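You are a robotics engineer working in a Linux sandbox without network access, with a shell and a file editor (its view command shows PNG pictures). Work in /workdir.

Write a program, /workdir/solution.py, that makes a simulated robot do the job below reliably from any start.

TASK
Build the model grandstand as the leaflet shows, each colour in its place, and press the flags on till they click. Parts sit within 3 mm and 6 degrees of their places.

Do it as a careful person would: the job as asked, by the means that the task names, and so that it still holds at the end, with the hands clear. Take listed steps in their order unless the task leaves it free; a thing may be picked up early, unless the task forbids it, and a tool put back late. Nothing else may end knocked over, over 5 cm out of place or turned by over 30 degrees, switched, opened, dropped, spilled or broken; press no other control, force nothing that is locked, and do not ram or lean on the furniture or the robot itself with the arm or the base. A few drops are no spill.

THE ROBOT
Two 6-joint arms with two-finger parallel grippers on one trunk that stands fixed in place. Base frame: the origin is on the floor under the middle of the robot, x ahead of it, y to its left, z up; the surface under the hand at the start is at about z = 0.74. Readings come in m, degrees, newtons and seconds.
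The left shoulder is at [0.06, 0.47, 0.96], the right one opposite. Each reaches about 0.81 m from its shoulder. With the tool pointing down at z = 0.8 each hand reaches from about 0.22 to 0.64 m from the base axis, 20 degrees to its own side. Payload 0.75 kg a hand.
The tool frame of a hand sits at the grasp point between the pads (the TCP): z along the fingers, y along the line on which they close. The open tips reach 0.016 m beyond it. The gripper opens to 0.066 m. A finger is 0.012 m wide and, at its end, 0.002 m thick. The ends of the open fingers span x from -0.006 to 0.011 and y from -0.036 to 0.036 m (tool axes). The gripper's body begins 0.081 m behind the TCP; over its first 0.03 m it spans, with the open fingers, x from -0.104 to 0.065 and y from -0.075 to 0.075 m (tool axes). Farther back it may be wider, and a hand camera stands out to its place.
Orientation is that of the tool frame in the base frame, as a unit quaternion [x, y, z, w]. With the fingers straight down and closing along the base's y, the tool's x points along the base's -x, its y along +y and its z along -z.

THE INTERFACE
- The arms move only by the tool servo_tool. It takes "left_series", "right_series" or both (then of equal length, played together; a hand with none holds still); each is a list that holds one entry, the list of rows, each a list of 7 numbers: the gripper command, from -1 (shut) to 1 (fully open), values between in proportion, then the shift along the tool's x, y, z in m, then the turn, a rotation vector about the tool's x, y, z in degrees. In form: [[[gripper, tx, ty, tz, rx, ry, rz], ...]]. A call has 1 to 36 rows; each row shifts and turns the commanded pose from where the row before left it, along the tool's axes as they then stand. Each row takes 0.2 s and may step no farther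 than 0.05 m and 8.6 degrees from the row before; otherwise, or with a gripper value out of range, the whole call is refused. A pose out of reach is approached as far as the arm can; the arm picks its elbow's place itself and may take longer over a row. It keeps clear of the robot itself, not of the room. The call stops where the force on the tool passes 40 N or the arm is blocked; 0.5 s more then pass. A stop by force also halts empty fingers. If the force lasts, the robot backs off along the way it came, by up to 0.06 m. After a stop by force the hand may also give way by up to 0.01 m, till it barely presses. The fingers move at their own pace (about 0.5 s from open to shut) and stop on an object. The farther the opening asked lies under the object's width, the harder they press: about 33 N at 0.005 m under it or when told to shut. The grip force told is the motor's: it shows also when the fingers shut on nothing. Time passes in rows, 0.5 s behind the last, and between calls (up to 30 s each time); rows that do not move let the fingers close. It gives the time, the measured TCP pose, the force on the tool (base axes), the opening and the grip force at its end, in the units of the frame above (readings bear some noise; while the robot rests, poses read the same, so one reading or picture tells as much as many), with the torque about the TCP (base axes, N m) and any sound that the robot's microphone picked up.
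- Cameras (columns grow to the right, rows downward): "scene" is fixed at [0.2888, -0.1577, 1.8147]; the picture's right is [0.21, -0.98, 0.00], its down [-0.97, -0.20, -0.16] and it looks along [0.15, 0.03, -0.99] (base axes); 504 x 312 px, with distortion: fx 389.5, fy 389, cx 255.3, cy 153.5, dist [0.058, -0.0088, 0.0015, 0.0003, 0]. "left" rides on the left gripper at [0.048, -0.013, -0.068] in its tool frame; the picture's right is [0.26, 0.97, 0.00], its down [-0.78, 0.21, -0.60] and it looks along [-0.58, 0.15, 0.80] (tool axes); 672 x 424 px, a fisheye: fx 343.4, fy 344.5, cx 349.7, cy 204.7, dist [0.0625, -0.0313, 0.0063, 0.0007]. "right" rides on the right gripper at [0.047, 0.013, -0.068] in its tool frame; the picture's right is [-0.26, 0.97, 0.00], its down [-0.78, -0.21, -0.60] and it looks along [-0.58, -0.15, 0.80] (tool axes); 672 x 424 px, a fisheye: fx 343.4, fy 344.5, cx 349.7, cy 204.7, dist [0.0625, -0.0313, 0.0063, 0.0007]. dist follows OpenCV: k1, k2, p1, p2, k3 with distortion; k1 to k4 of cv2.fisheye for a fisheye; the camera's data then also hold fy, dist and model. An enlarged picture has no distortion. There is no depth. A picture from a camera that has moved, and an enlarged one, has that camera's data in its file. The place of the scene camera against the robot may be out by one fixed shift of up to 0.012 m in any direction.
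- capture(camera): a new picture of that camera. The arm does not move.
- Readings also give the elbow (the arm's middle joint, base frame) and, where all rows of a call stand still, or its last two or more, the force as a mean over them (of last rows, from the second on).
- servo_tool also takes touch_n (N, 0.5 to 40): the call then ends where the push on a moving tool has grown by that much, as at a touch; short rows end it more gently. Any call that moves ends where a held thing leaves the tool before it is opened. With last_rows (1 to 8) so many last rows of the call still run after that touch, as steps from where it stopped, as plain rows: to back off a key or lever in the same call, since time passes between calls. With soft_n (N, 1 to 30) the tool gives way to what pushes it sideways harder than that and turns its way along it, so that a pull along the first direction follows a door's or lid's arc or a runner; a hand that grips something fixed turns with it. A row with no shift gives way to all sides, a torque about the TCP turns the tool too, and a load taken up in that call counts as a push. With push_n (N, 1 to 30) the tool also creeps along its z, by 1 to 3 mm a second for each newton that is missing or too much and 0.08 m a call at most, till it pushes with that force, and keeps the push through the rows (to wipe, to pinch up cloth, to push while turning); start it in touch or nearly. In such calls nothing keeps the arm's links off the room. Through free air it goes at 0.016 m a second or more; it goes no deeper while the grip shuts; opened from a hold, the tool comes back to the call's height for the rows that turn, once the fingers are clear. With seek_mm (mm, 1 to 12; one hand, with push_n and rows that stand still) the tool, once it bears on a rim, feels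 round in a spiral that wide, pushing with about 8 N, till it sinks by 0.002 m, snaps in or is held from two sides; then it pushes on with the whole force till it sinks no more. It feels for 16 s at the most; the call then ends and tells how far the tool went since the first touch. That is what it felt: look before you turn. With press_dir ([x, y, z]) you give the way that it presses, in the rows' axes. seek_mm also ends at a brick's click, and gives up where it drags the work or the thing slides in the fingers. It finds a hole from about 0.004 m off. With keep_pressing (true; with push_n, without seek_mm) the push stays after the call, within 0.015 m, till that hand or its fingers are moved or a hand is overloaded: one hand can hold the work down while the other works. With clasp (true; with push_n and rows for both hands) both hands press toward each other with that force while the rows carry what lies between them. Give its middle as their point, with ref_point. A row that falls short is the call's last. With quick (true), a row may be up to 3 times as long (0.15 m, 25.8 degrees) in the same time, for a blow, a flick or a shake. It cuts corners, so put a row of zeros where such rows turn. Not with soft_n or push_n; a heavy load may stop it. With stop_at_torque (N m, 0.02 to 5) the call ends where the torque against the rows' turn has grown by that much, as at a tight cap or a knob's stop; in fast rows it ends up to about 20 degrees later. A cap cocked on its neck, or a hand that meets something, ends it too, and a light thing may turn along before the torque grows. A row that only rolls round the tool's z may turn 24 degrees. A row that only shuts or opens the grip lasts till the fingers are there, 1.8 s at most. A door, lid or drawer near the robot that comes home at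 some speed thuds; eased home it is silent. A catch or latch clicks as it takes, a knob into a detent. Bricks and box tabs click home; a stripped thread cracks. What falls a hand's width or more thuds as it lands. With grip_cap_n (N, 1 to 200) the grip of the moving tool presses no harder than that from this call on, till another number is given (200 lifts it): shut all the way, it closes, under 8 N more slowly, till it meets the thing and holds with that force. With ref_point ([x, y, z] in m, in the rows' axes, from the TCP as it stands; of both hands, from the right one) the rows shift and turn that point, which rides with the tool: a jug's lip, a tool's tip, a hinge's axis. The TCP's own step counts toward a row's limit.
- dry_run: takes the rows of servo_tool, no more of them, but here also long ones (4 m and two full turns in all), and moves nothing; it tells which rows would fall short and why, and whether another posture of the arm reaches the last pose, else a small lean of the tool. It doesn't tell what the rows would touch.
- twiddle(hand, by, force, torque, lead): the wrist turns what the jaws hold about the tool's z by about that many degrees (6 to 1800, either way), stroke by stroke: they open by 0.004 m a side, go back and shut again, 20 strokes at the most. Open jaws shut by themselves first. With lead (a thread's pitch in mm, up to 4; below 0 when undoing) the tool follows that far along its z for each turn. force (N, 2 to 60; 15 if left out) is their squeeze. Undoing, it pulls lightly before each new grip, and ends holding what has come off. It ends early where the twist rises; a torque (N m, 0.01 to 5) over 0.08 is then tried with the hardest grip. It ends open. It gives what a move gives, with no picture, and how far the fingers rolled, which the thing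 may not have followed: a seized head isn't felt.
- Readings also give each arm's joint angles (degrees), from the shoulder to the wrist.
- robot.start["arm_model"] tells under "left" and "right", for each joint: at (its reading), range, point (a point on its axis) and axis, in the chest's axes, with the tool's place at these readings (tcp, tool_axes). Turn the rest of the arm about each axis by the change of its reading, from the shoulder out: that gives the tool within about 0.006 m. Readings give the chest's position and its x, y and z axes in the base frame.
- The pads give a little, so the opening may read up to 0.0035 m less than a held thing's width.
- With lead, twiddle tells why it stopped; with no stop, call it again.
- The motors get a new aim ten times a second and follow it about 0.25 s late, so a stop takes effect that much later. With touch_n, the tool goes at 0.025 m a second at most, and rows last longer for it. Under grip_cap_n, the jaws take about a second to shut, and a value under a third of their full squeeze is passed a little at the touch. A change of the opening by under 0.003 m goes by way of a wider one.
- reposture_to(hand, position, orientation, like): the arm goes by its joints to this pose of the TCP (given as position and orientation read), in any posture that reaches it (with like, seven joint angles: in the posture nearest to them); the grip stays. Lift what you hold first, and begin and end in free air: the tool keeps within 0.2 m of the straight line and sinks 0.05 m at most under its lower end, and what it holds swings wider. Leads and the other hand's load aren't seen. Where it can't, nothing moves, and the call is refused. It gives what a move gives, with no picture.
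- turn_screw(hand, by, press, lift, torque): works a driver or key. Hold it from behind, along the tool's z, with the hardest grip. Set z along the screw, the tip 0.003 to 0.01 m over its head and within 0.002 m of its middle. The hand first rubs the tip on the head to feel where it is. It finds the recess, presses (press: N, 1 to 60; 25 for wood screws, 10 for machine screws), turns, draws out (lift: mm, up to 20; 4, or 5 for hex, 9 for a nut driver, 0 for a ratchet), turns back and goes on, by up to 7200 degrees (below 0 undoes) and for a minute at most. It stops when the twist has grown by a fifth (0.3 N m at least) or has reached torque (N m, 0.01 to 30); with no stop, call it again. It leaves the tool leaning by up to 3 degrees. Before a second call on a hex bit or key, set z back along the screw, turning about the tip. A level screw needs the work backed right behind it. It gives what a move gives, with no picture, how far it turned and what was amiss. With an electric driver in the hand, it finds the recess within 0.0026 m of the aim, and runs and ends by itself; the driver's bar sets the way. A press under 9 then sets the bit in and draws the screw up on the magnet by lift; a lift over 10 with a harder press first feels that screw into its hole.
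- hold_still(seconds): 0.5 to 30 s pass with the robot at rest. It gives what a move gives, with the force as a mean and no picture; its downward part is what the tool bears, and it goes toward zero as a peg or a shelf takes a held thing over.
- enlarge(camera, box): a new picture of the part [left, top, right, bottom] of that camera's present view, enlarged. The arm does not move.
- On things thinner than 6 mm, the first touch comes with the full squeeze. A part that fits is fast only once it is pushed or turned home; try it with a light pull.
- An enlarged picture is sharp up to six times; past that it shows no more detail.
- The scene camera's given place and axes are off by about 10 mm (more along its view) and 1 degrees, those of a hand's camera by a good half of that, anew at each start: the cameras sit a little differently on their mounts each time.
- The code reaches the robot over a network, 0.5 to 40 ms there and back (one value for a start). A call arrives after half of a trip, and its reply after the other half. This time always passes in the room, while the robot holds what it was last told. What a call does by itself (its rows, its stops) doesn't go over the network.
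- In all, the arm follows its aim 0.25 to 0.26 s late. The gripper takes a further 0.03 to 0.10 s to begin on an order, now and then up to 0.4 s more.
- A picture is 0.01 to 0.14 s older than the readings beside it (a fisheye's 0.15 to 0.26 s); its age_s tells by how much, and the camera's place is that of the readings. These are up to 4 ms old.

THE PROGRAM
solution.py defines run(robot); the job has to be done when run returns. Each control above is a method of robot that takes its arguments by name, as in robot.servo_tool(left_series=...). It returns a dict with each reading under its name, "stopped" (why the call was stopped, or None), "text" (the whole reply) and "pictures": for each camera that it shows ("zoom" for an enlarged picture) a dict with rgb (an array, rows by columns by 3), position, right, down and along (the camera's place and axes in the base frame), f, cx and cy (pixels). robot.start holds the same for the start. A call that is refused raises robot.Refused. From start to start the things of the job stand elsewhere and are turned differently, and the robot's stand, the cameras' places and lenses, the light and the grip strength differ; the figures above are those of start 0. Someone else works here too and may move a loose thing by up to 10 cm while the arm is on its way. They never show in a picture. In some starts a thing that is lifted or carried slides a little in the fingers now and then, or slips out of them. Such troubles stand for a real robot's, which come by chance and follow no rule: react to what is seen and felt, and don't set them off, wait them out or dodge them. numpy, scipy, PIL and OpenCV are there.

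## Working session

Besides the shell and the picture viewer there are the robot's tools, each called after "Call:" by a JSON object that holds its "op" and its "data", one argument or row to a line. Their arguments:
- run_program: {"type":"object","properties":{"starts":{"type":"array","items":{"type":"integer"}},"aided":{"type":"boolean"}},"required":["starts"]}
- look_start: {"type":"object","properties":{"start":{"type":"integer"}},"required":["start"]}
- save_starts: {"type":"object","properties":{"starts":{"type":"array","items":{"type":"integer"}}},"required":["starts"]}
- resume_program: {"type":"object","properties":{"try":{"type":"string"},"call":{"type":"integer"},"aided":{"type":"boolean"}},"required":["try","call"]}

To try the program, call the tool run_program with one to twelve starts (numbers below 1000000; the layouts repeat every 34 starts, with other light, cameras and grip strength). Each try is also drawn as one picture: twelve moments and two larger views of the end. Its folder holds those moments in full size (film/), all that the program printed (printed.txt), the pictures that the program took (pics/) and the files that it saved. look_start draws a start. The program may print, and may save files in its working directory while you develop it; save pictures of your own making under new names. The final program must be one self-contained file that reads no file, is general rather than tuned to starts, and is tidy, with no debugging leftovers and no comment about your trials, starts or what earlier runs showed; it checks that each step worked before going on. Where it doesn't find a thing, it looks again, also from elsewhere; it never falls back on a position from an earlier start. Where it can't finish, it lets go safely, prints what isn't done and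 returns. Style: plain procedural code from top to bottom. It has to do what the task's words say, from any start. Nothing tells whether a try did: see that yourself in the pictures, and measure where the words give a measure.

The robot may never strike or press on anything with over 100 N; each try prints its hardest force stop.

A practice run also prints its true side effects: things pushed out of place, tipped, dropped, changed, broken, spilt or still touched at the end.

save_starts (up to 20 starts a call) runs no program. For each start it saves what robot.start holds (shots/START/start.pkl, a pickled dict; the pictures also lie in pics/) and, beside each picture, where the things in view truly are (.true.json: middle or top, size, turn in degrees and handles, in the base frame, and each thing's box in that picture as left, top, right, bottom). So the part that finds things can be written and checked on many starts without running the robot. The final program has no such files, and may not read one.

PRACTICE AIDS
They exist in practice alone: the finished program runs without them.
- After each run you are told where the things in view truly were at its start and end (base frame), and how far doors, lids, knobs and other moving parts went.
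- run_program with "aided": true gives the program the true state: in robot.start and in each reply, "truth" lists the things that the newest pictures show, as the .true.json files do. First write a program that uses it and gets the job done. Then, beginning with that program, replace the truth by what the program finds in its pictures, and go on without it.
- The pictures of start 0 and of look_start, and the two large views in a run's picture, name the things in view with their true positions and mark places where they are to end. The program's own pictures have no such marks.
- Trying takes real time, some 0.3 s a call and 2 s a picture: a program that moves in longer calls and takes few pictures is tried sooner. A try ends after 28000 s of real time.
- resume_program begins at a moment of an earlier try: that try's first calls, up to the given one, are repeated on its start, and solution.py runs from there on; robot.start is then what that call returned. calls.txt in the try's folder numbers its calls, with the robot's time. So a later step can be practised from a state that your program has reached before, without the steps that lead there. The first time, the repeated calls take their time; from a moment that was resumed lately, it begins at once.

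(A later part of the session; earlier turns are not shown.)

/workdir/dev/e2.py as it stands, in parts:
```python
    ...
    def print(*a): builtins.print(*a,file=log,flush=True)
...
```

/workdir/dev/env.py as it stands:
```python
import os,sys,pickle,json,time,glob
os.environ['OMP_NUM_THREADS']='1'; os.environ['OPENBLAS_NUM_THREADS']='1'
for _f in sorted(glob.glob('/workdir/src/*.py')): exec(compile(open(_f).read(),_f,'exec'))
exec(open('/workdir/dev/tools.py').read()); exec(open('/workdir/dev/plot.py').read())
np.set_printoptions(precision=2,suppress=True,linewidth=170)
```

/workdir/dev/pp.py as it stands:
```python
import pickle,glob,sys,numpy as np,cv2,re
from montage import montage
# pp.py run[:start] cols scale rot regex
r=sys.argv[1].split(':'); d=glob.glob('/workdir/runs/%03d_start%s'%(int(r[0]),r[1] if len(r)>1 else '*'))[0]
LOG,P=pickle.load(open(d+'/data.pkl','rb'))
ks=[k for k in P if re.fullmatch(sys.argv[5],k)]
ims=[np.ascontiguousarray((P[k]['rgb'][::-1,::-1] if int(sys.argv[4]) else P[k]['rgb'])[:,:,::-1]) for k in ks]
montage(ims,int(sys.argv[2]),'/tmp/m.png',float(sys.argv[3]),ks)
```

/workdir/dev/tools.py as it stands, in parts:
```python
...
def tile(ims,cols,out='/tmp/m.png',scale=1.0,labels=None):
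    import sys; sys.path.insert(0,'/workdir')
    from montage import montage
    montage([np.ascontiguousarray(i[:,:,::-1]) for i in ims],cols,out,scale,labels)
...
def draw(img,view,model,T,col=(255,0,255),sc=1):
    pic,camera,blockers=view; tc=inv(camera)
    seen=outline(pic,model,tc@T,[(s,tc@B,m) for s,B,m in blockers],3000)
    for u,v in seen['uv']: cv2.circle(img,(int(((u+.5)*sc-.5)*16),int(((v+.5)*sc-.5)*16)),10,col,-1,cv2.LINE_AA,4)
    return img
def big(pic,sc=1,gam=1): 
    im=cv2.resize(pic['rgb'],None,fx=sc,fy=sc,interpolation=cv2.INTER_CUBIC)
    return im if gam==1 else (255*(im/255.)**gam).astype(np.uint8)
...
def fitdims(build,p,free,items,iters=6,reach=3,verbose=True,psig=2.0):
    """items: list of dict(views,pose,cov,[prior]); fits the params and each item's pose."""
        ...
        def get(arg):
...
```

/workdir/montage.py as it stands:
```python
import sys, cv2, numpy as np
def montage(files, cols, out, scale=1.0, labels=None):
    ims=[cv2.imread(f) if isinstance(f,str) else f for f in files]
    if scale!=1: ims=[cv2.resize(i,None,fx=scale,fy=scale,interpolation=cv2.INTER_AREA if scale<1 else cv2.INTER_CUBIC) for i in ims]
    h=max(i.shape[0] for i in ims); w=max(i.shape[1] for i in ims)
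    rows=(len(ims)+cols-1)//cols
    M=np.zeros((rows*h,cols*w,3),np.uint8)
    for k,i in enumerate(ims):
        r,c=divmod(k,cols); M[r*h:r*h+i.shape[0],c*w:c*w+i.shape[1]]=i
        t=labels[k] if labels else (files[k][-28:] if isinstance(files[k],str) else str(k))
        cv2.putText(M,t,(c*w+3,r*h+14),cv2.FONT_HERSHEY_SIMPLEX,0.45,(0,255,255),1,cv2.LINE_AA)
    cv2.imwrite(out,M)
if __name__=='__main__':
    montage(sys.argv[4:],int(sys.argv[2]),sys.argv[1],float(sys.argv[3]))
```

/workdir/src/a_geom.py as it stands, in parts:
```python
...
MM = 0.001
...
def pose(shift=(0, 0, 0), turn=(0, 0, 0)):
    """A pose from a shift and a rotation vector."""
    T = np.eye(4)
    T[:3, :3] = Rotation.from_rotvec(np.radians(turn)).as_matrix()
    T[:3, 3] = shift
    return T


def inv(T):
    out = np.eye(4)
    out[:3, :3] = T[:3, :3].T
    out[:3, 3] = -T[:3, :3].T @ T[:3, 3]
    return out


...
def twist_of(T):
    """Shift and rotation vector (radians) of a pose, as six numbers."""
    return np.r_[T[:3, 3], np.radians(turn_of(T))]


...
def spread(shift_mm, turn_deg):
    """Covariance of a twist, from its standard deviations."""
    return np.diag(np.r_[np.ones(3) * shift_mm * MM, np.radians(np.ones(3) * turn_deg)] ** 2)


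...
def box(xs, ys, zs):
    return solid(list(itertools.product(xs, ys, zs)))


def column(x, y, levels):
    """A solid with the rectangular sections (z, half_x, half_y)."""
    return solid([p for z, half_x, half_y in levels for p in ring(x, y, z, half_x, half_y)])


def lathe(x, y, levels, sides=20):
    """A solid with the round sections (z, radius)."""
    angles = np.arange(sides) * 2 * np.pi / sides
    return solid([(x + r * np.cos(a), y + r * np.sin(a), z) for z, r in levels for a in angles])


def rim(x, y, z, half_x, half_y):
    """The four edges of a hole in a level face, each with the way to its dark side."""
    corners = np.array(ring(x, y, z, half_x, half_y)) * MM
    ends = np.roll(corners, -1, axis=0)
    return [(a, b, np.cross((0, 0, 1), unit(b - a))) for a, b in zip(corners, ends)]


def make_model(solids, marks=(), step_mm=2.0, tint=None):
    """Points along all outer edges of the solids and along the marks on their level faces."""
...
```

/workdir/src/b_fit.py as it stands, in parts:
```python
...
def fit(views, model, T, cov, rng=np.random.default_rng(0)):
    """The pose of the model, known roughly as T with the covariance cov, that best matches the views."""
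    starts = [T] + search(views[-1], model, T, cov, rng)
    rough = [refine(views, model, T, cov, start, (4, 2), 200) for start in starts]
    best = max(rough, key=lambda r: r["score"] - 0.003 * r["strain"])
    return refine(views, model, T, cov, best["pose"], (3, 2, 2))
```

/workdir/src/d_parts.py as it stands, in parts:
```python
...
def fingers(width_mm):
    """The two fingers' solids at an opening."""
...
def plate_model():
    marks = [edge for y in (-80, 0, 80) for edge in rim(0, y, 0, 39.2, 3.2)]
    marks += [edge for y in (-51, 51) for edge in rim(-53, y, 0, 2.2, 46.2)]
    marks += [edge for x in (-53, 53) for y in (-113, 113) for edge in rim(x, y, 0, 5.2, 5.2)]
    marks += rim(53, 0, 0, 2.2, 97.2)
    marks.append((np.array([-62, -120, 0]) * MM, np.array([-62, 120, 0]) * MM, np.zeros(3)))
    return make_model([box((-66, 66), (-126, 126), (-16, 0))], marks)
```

View /tmp/m.png

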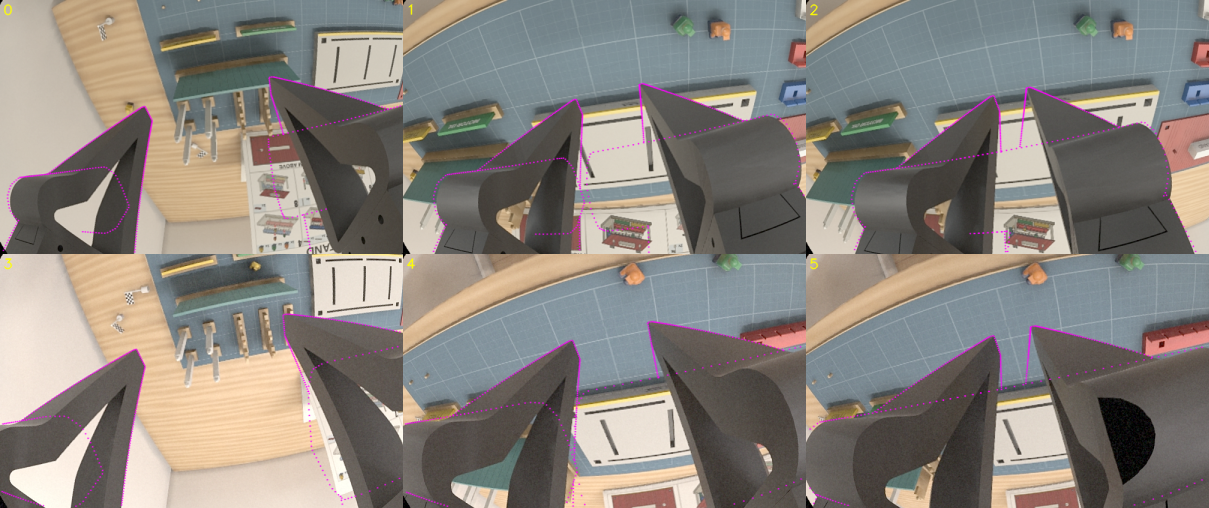

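```bash
cd /workdir && sed -i 's/^from montage/sys.path.insert(0,"\/workdir")\nfrom montage/' dev/pp.py && python dev/pp.py 12 4 0.6 1 '(frame|post|wall|board)_z.*'
```

```text
(no output)
```

View /tmp/m.png

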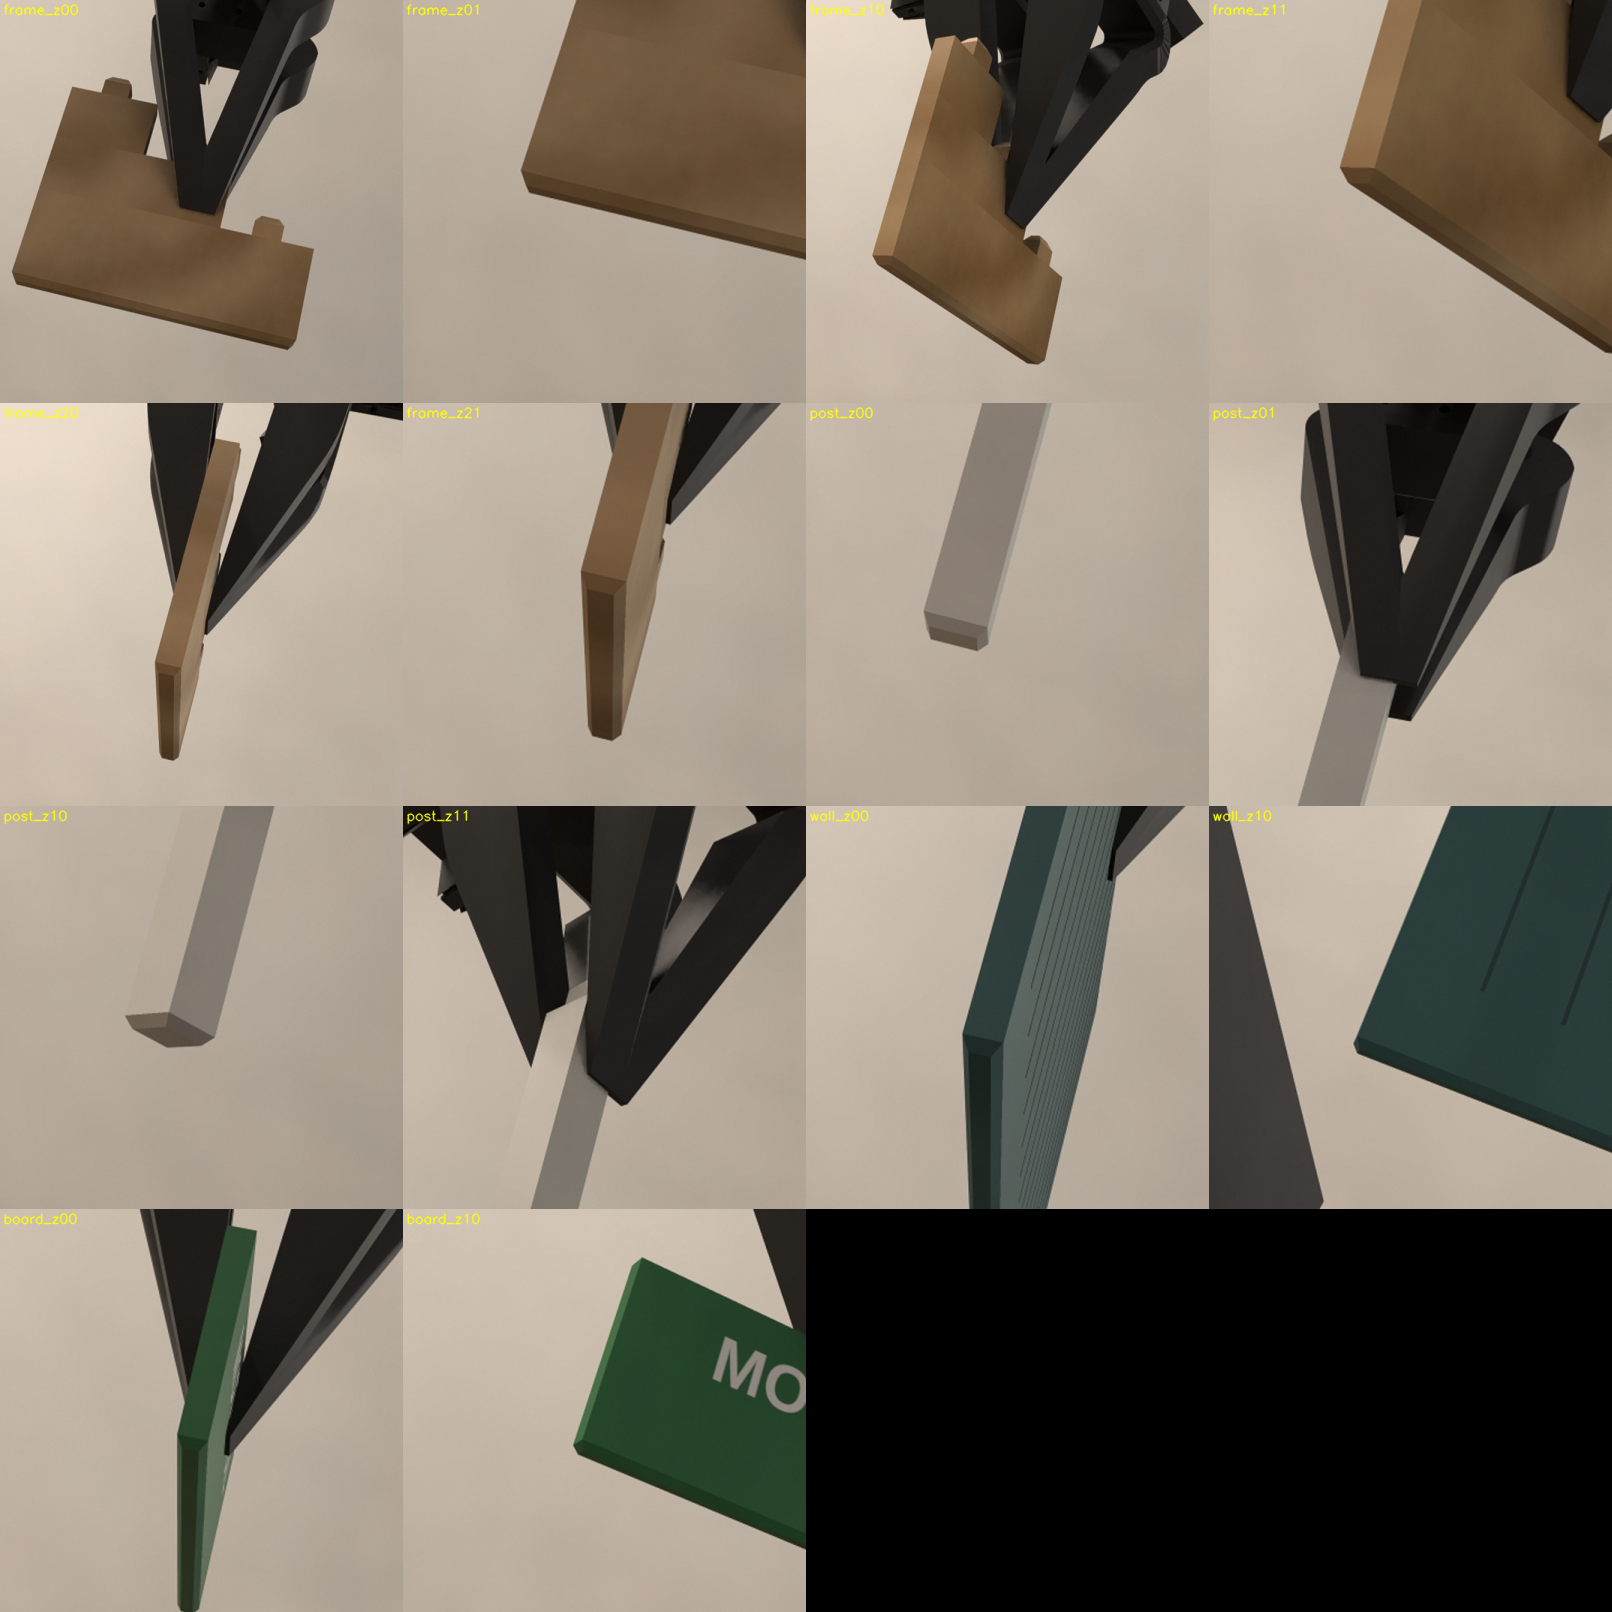

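```bash
cd /workdir && python dev/pp.py 12 4 0.6 1 '(fig|roof)_z.*|roof_v0'; cp /tmp/m.png /tmp/m1.png;  python dev/pp.py 12 3 0.85 0 '(frame|post|wall|board|fig|roof)_(over|shut)'
```

```text
(no output)
```

View /tmp/m1.png

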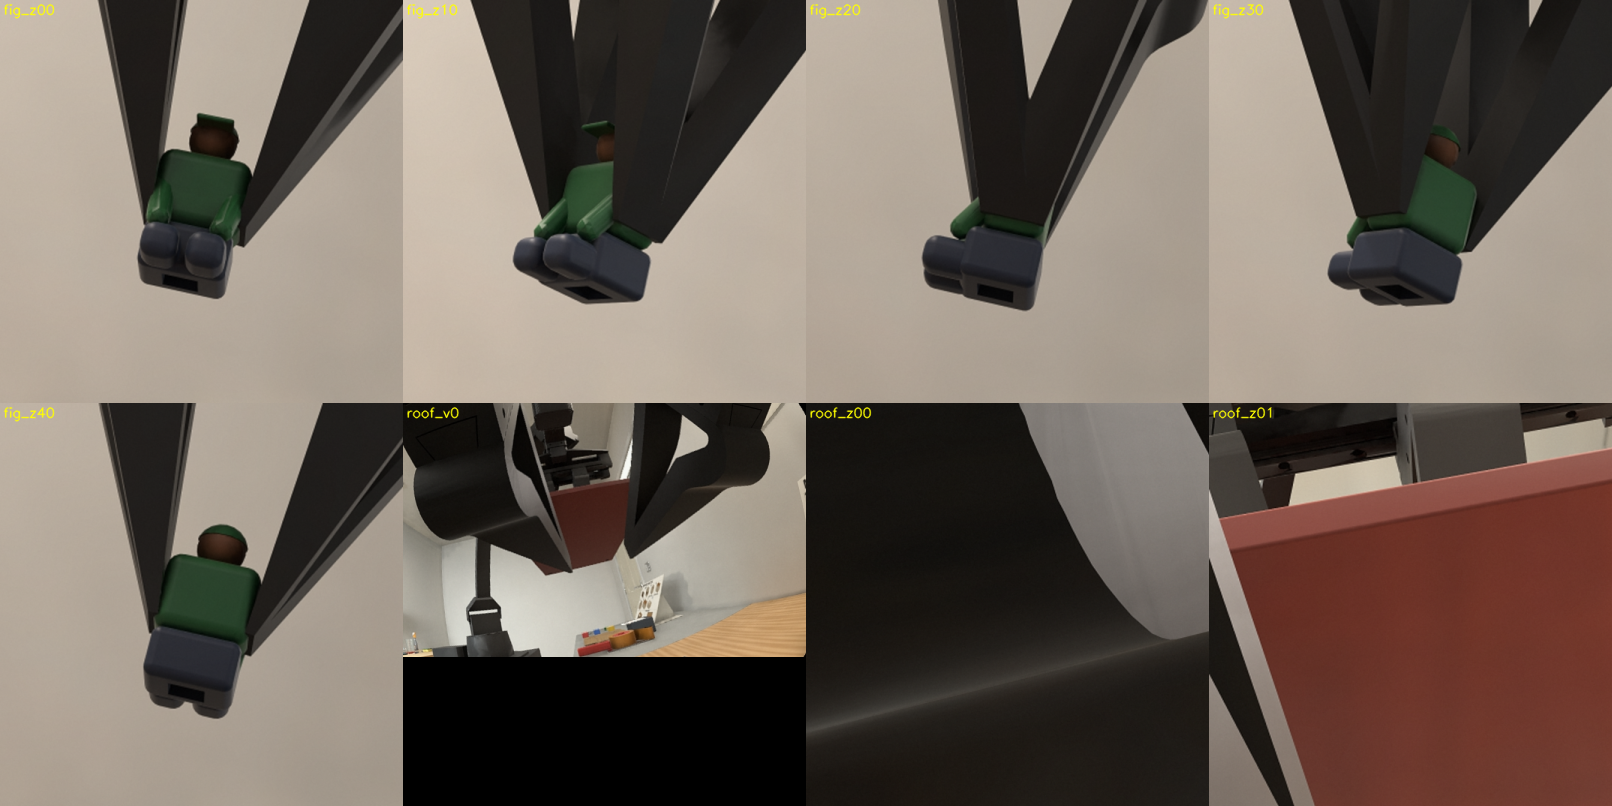

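View /tmp/m.png

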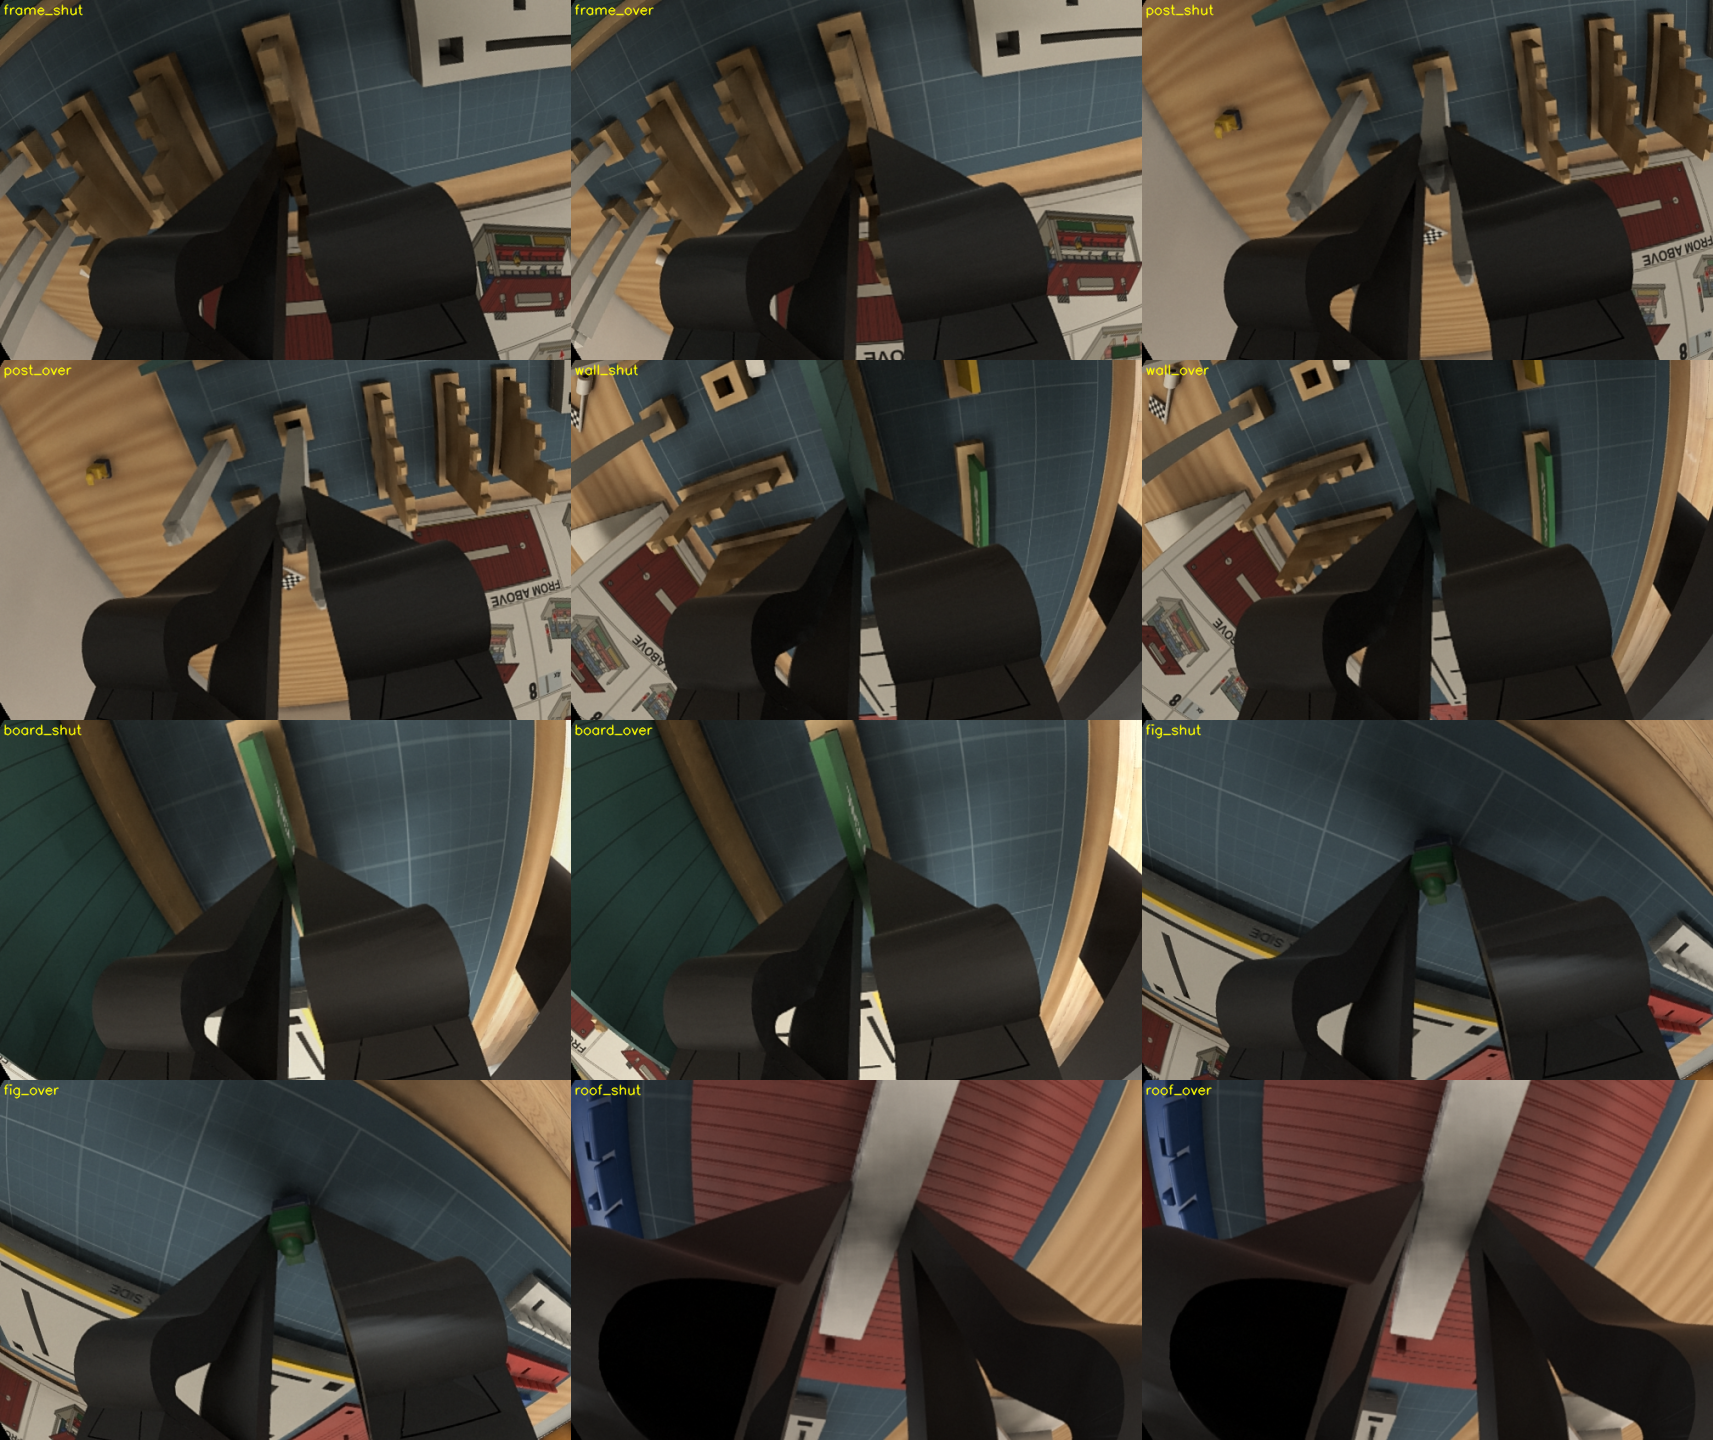

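```bash
cd /workdir && python dev/pp.py 12 2 1.0 1 'wall_(hover|held)|board_held|row_(hover|shut)|roof_hover'
```

```text
(no output)
```

View /tmp/m.png

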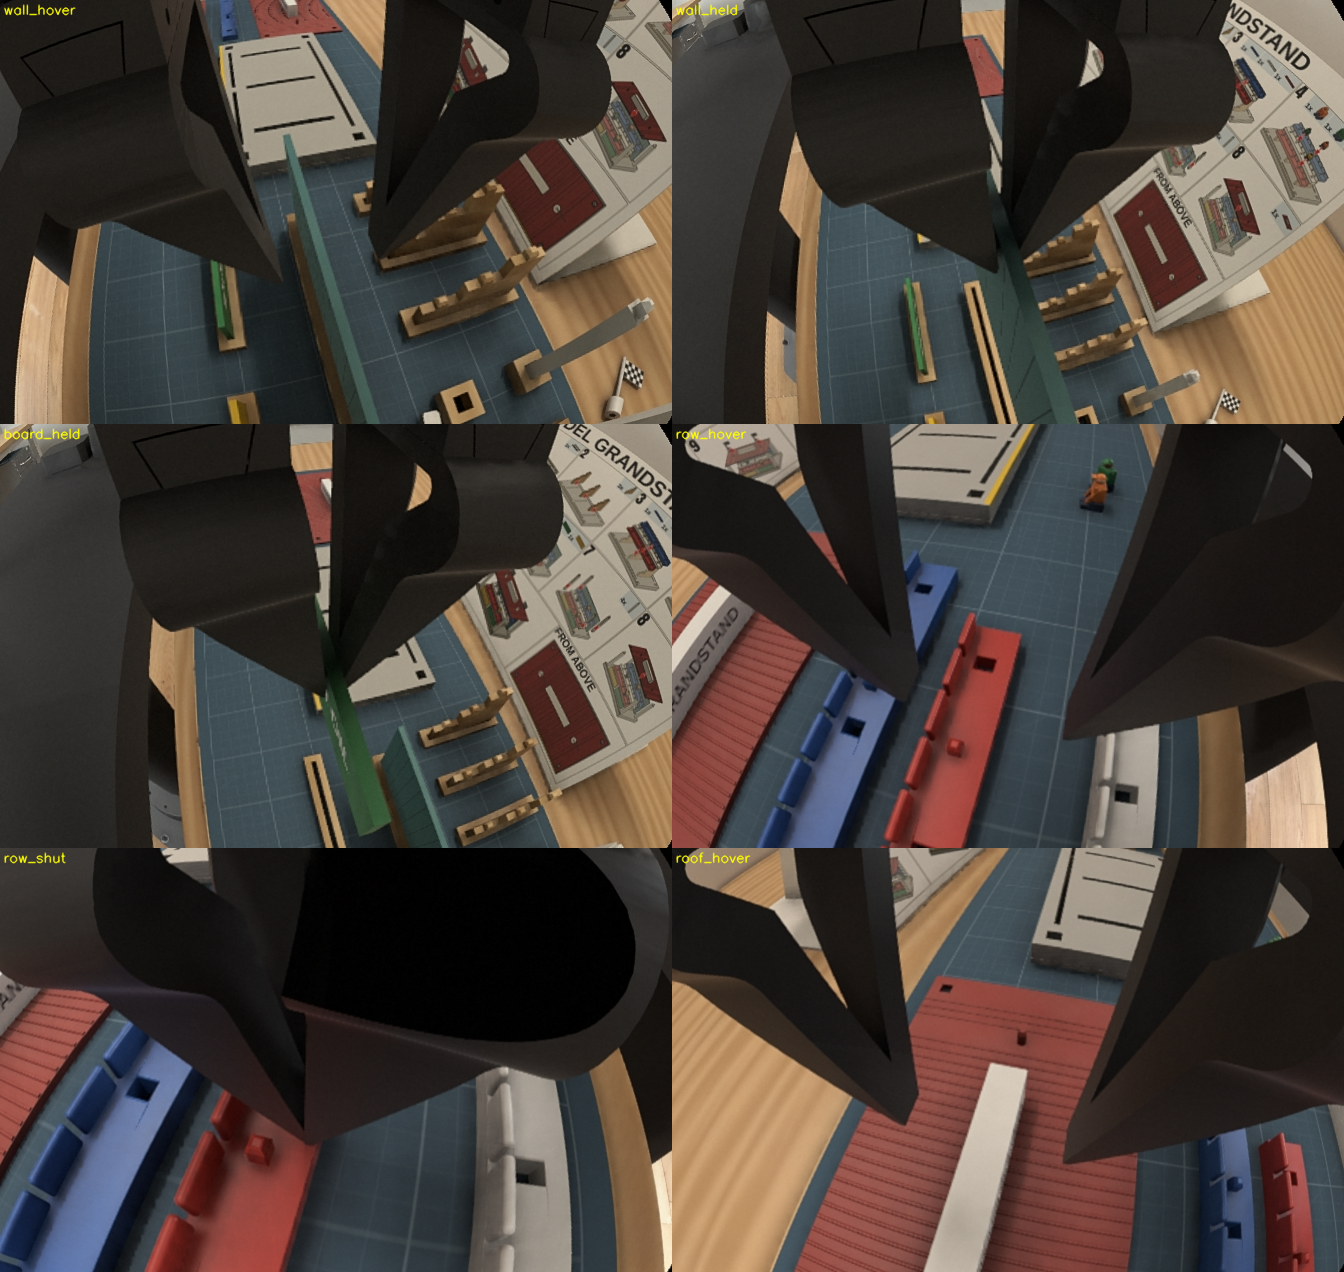

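```bash
cd /workdir && cat >> dev/tools.py <<'E'
def rundata(run,start='*'): return pickle.load(open(glob.glob('/workdir/runs/%03d_start%s'%(run,start))[0]+'/data.pkl','rb'))
def tw(T): return twist_of(T)*np.r_[[1000]*3,[57.3]*3]
def fb(p): return [(fingers(round(p['width']*1000)),p['tool'],1*MM)]
E
cat > /tmp/t.py <<'E'
exec(open('/workdir/dev/env.py').read())
LOG,P=rundata(12); B=pose([0.425,-0.075,0.762]); M=plate_model()
for k,p in P.items():
    if p.get('model') and '_v' not in k:
        r=fit([(p,p['camera'],fb(p))],M,B,spread(3,0.5))
        if r['count']>40 and r['score']>0.4: print('%-12s'%k,r['count'],'%.2f'%r['score'],tw(inv(B)@r['pose']))
n=0
for l in LOG:
    if l['tag'][:1] in('i','d'):
        print(l['tag'],l['err'],l['F'],end=' | ' if l['tag'][0]=='i' else '\n') ; n+=l['tag']=='down'
        if n>=12: break
E
python /tmp/t.py
```

```text
cal_right0   500 0.92 [ 2.33 -7.01  0.66  0.58  0.19 -3.95]
cal_right1   500 0.96 [-0.53  0.95 -0.61 -0.12 -0.07  0.06]
cal_right2   500 0.96 [ 0.72  0.25 -0.64 -0.22 -0.1  -0.19]
cal_right3   500 0.97 [-1.13 -0.27  0.2   0.01 -0.01 -0.02]
cal_right4   500 0.97 [-0.64  0.98  0.67  0.32  0.11  0.16]
cal_left0    492 0.65 [-10.16  -0.85  -4.38  -0.91   0.12   1.46]
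cal_left1    500 0.92 [-0.32 -0.16  0.24  0.02 -0.14  0.05]
cal_left2    500 0.95 [ 1.    1.07 -0.21 -0.11 -0.19  0.05]
cal_left3    500 0.96 [-0.78 -0.95  0.08 -0.18  0.05 -0.06]
cal_left4    500 0.96 [-0.77 -0.51  0.85 -0.1   0.17  0.01]
frame_hover  225 0.94 [-0.13 -0.2  -0.51  0.06  0.07 -0.  ]
frame_open   155 0.93 [-0.45 -0.55  0.22  0.07  0.15  0.07]
frame_shut   155 0.92 [-0.15 -0.23  0.28  0.09  0.17 -0.02]
frame_held   80 0.89 [ 0.66 -0.01  0.18  0.04 -0.02 -0.05]
frame_over   174 0.92 [-0.3   0.01  0.25  0.17  0.12  0.02]
post_hover   93 0.78 [-0.7   0.01 -0.14  0.14 -0.05  0.05]
post_held    237 0.93 [ 0.01 -0.1   0.02  0.03  0.03 -0.02]
post_over    53 0.71 [-0.72  0.98 -2.08  0.42  0.16 -0.14]
wall_hover   500 0.91 [-0.52  0.36 -0.01  0.11  0.24 -0.  ]
wall_open    500 0.90 [-1.61  0.4  -1.72  0.05  0.41  0.  ]
wall_shut    95 0.98 [-0.32  0.36 -0.    0.04  0.04  0.05]
board_hover  500 0.91 [-2.17 -0.15 -0.01  0.04  0.23 -0.2 ]
board_open   486 0.93 [-3.52 -1.18 -7.45 -0.25  0.38 -0.16]
board_held   178 0.66 [-1.29  0.93 -2.22  0.15  0.16 -0.22]
fig_hover    500 0.95 [-1.14 -0.18  0.78  0.19 -0.06 -0.19]
fig_open     500 0.95 [-1.52 -0.47  0.66  0.15 -0.02 -0.22]
fig_shut     432 0.96 [-1.41 -0.3   0.71  0.22 -0.04 -0.17]
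fig_held     500 0.89 [-0.68 -0.09  0.15  0.16 -0.14 -0.23]
fig_over     434 0.97 [-1.14 -0.06  0.75  0.23 -0.08 -0.1 ]
row_hover    500 0.91 [-5.14 -0.94 -0.8  -0.12  0.06 -0.34]
row_open     113 0.87 [-3.68 -4.45 -1.94 -0.1   0.08 -0.19]
roof_hover   474 0.90 [-4.85  0.3  -0.58 -0.18  0.05 -0.39]
roof_open    166 0.89 [-3.89 -2.48  0.66 -0.47 -0.06 -0.09]
roof_shut    88 0.88 [-3.91 -2.16 -0.57 -0.15  0.13 -0.07]
roof_held    43 0.57 [-5.37  0.98 -1.79  0.09  0.06  0.06]
roof_over    100 0.90 [-3.95 -1.41 -0.39 -0.09  0.05 -0.13]
i0 [ 0.93 -0.27  2.22] [3.0, 1.1, 3.1] | i1 [ 0.43 -0.27  0.21] [-3.7, -1.4, 2.4] | i2 [0.13 0.23 0.01] [-6.4, -4.6, 1.3] | down [0.72 0.72 0.52] [0.8, -0.4, 3.2]
down [1.21 0.82 3.03] [-1.6, -0.5, 6.6]
down [-0.9   0.01  1.9 ] [0.2, 0.4, 8.8]
down [-0.8   0.01  1.9 ] [-7.8, -3.5, 10.9]
i0 [-1.42  0.05  0.5 ] [2.1, -1.3, 4.2] | i1 [-0.93  0.15 -1.82] [-6.1, -0.6, 0.6] | i2 [-0.12  0.45  1.41] [2.5, 0.1, -5.0] | i3 [-0.24 -0.24 -0.6 ] [-3.4, -0.7, 2.1] | down [-0.14  0.33  0.4 ] [1.9, 0.3, 3.7]
down [1.15 0.23 3.42] [-0.8, 0.2, 10.1]
down [6.92 0.37 9.34] [4.5, 0.4, 18.8]
down [ 2.3  -0.21  2.45] [3.2, 0.7, 17.1]
i0 [0.67 0.89 0.71] [1.8, 0.7, 5.5] | i1 [0.57 0.37 0.01] [3.5, 1.7, -0.3] | i2 [ 0.07  0.17 -0.29] [6.7, 2.5, -0.5] | down [-1.55 -0.44 -0.81] [-0.6, 0.6, 3.0]
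down [ 0.43 -0.26 -0.5 ] [-2.3, -1.3, 2.0]
down [0.01 0.49 0.31] [1.9, 0.9, 5.0]
down [-0.1   0.51  0.3 ] [-1.8, -0.7, -2.4]
```

```bash
cd /workdir && cat > dev/partm.py <<'E'
def frame_m(p):
    c=p['c']; s=[column(0,0,[(0,39-c,3-c),(p['ch'],39,3),(p['h1'],39,3)]),box((p['x1'],39),(-3,3),(p['h1'],p['h2'])),box((p['x2'],39),(-3,3),(p['h2'],p['h3']))]
    for k,h in enumerate((p['h1'],p['h2'],p['h3'])):
        s.append(column(p['tx']+26*(k-1),0,[(h,p['tl'],p['tw']),(h+p['t1'],p['tl'],p['tw']),(h+p['t2'],p['tl2'],p['tw2'])]))
    return make_model(s,step_mm=1)
p_frame=dict(c=1.2,ch=2.4,h1=26,h2=44,h3=62,x1=-13,x2=13,tx=0,tl=4,tw=2.95,t1=4,t2=7,tl2=2.6,tw2=1.6)
def post_m(p):
    return make_model([column(0,0,[(0,5-p['c'],5-p['c']),(p['ch'],5,5),(p['h'],5,5)]),column(0,0,[(p['h'],p['t'],p['t']),(p['h1'],p['t'],p['t']),(121,p['t2'],p['t2'])])],step_mm=1)
p_post=dict(c=1.2,ch=2.4,h=112,t=3,h1=117,t2=1)
def holders_m(p):
    s=[box((p['X0'],p['X1']),(p['Y0'],p['Y1']),(-22,-16))]
    for y in (-180,-232,-284): s.append(column(70,y,[(-16,p['fx'],p['fy']),(-16+p['fh'],p['fx'],p['fy'])]))
    for x in (40,95):
        for y in (-345,-397): s.append(column(x,y,[(-16,p['px'],p['px']),(-16+p['ph'],p['px'],p['px'])]))
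    s.append(column(-25,-290,[(-16,p['wx'],p['wy']),(-16+p['wh'],p['wx'],p['wy'])]))
    for y in (-220,-355): s.append(column(-87,y,[(-16,p['bx'],p['by']),(-16+p['bh'],p['bx'],p['by'])]))
    return make_model(s,step_mm=2)
p_hold=dict(X0=-190,X1=130,Y0=-425,Y1=425,fx=43,fy=7,fh=8,px=9.2,ph=16,wx=6.2,wy=101,wh=16,bx=6.2,by=50,bh=8)
def row_m(p,peg):
    s=[box((-12,12),(-100,100),(0,p['h']))]
    for k in range(10): s.append(box((p['b0'],p['b1']),(k*20-90-p['bl'],k*20-90+p['bl']),(p['h'],19)))
    s.append(column(p['gx'],peg+p['gy'],[(p['h'],p['g'],p['g']),(p['g1'],p['g'],p['g']),(p['g2'],p['gt'],p['gt'])]))
    return make_model(s,[e for y in(-80,0,80) for e in rim(p['hx'],y,p['h'],p['hl'],p['hw'])],step_mm=1)
p_row=dict(h=9,b0=9,b1=12,bl=9,gx=0,gy=0,g=2.5,g1=12,g2=14.5,gt=1.2,hx=0,hl=4.3,hw=3.5)
def roof_m(p):
    s=[box((-63,63),(-124,124),(0,p['h'])),box((p['s0'],p['s1']),(-p['sl'],p['sl']),(p['h'],26))]
    for y in(-1,1): s.append(lathe(p['px'],y*p['py'],[(p['h'],p['pr']),(p['p1'],p['pr'])],10))
    return make_model(s,[e for x in(-53,53) for y in(-113,113) for e in rim(x,y,p['h'],p['hw'],p['hw'])],step_mm=1)
p_roof=dict(h=6,s0=-8,s1=8,sl=45,px=0,py=80,pr=2,p1=14,hw=3.8)
def show_fit(build,p,items,n=8,cols=4,scale=0.6):
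    ims=[]
    for it in items:
        for pic,c,b,*a in it['views']:
            im=big(pic,1,0.7); draw(im,(pic,c,b),build(p,*a),it['pose']); ims.append(im[::-1,::-1])
    tile(ims[:n],cols,scale=scale)
E
cat > /tmp/t.py <<'E'
exec(open('/workdir/dev/env.py').read()); exec(open('/workdir/dev/partm.py').read())
LOG,P=rundata(12); B=pose([0.425,-0.075,0.762]); M=plate_model()
def cam(p):
    r=fit([(p,p['camera'],fb(p))],M,B,spread(1.5,0.3)); return B@inv(r['pose'])@p['camera']
V=[(P[k],cam(P[k]),fb(P[k])) for k in('frame_hover','post_hover','wall_hover','board_hover','frame_held','post_held','wall_held','cal_right2','cal_right1','cal_right4')]
V+=[(P[k],cam(P[k]),fb(P[k])) for k in('cal_left2','row_hover','roof_hover','cal_left4')]
it=[dict(views=V,pose=B,cov=spread(0.01,0.01))]
p=p_hold
if len(sys.argv)>1: p=fitdims(holders_m,p,list(p),it,reach=3,psig=5)
show_fit(holders_m,p,it,14,4,0.65)
E
python /tmp/t.py
```

```text
(no output)
```

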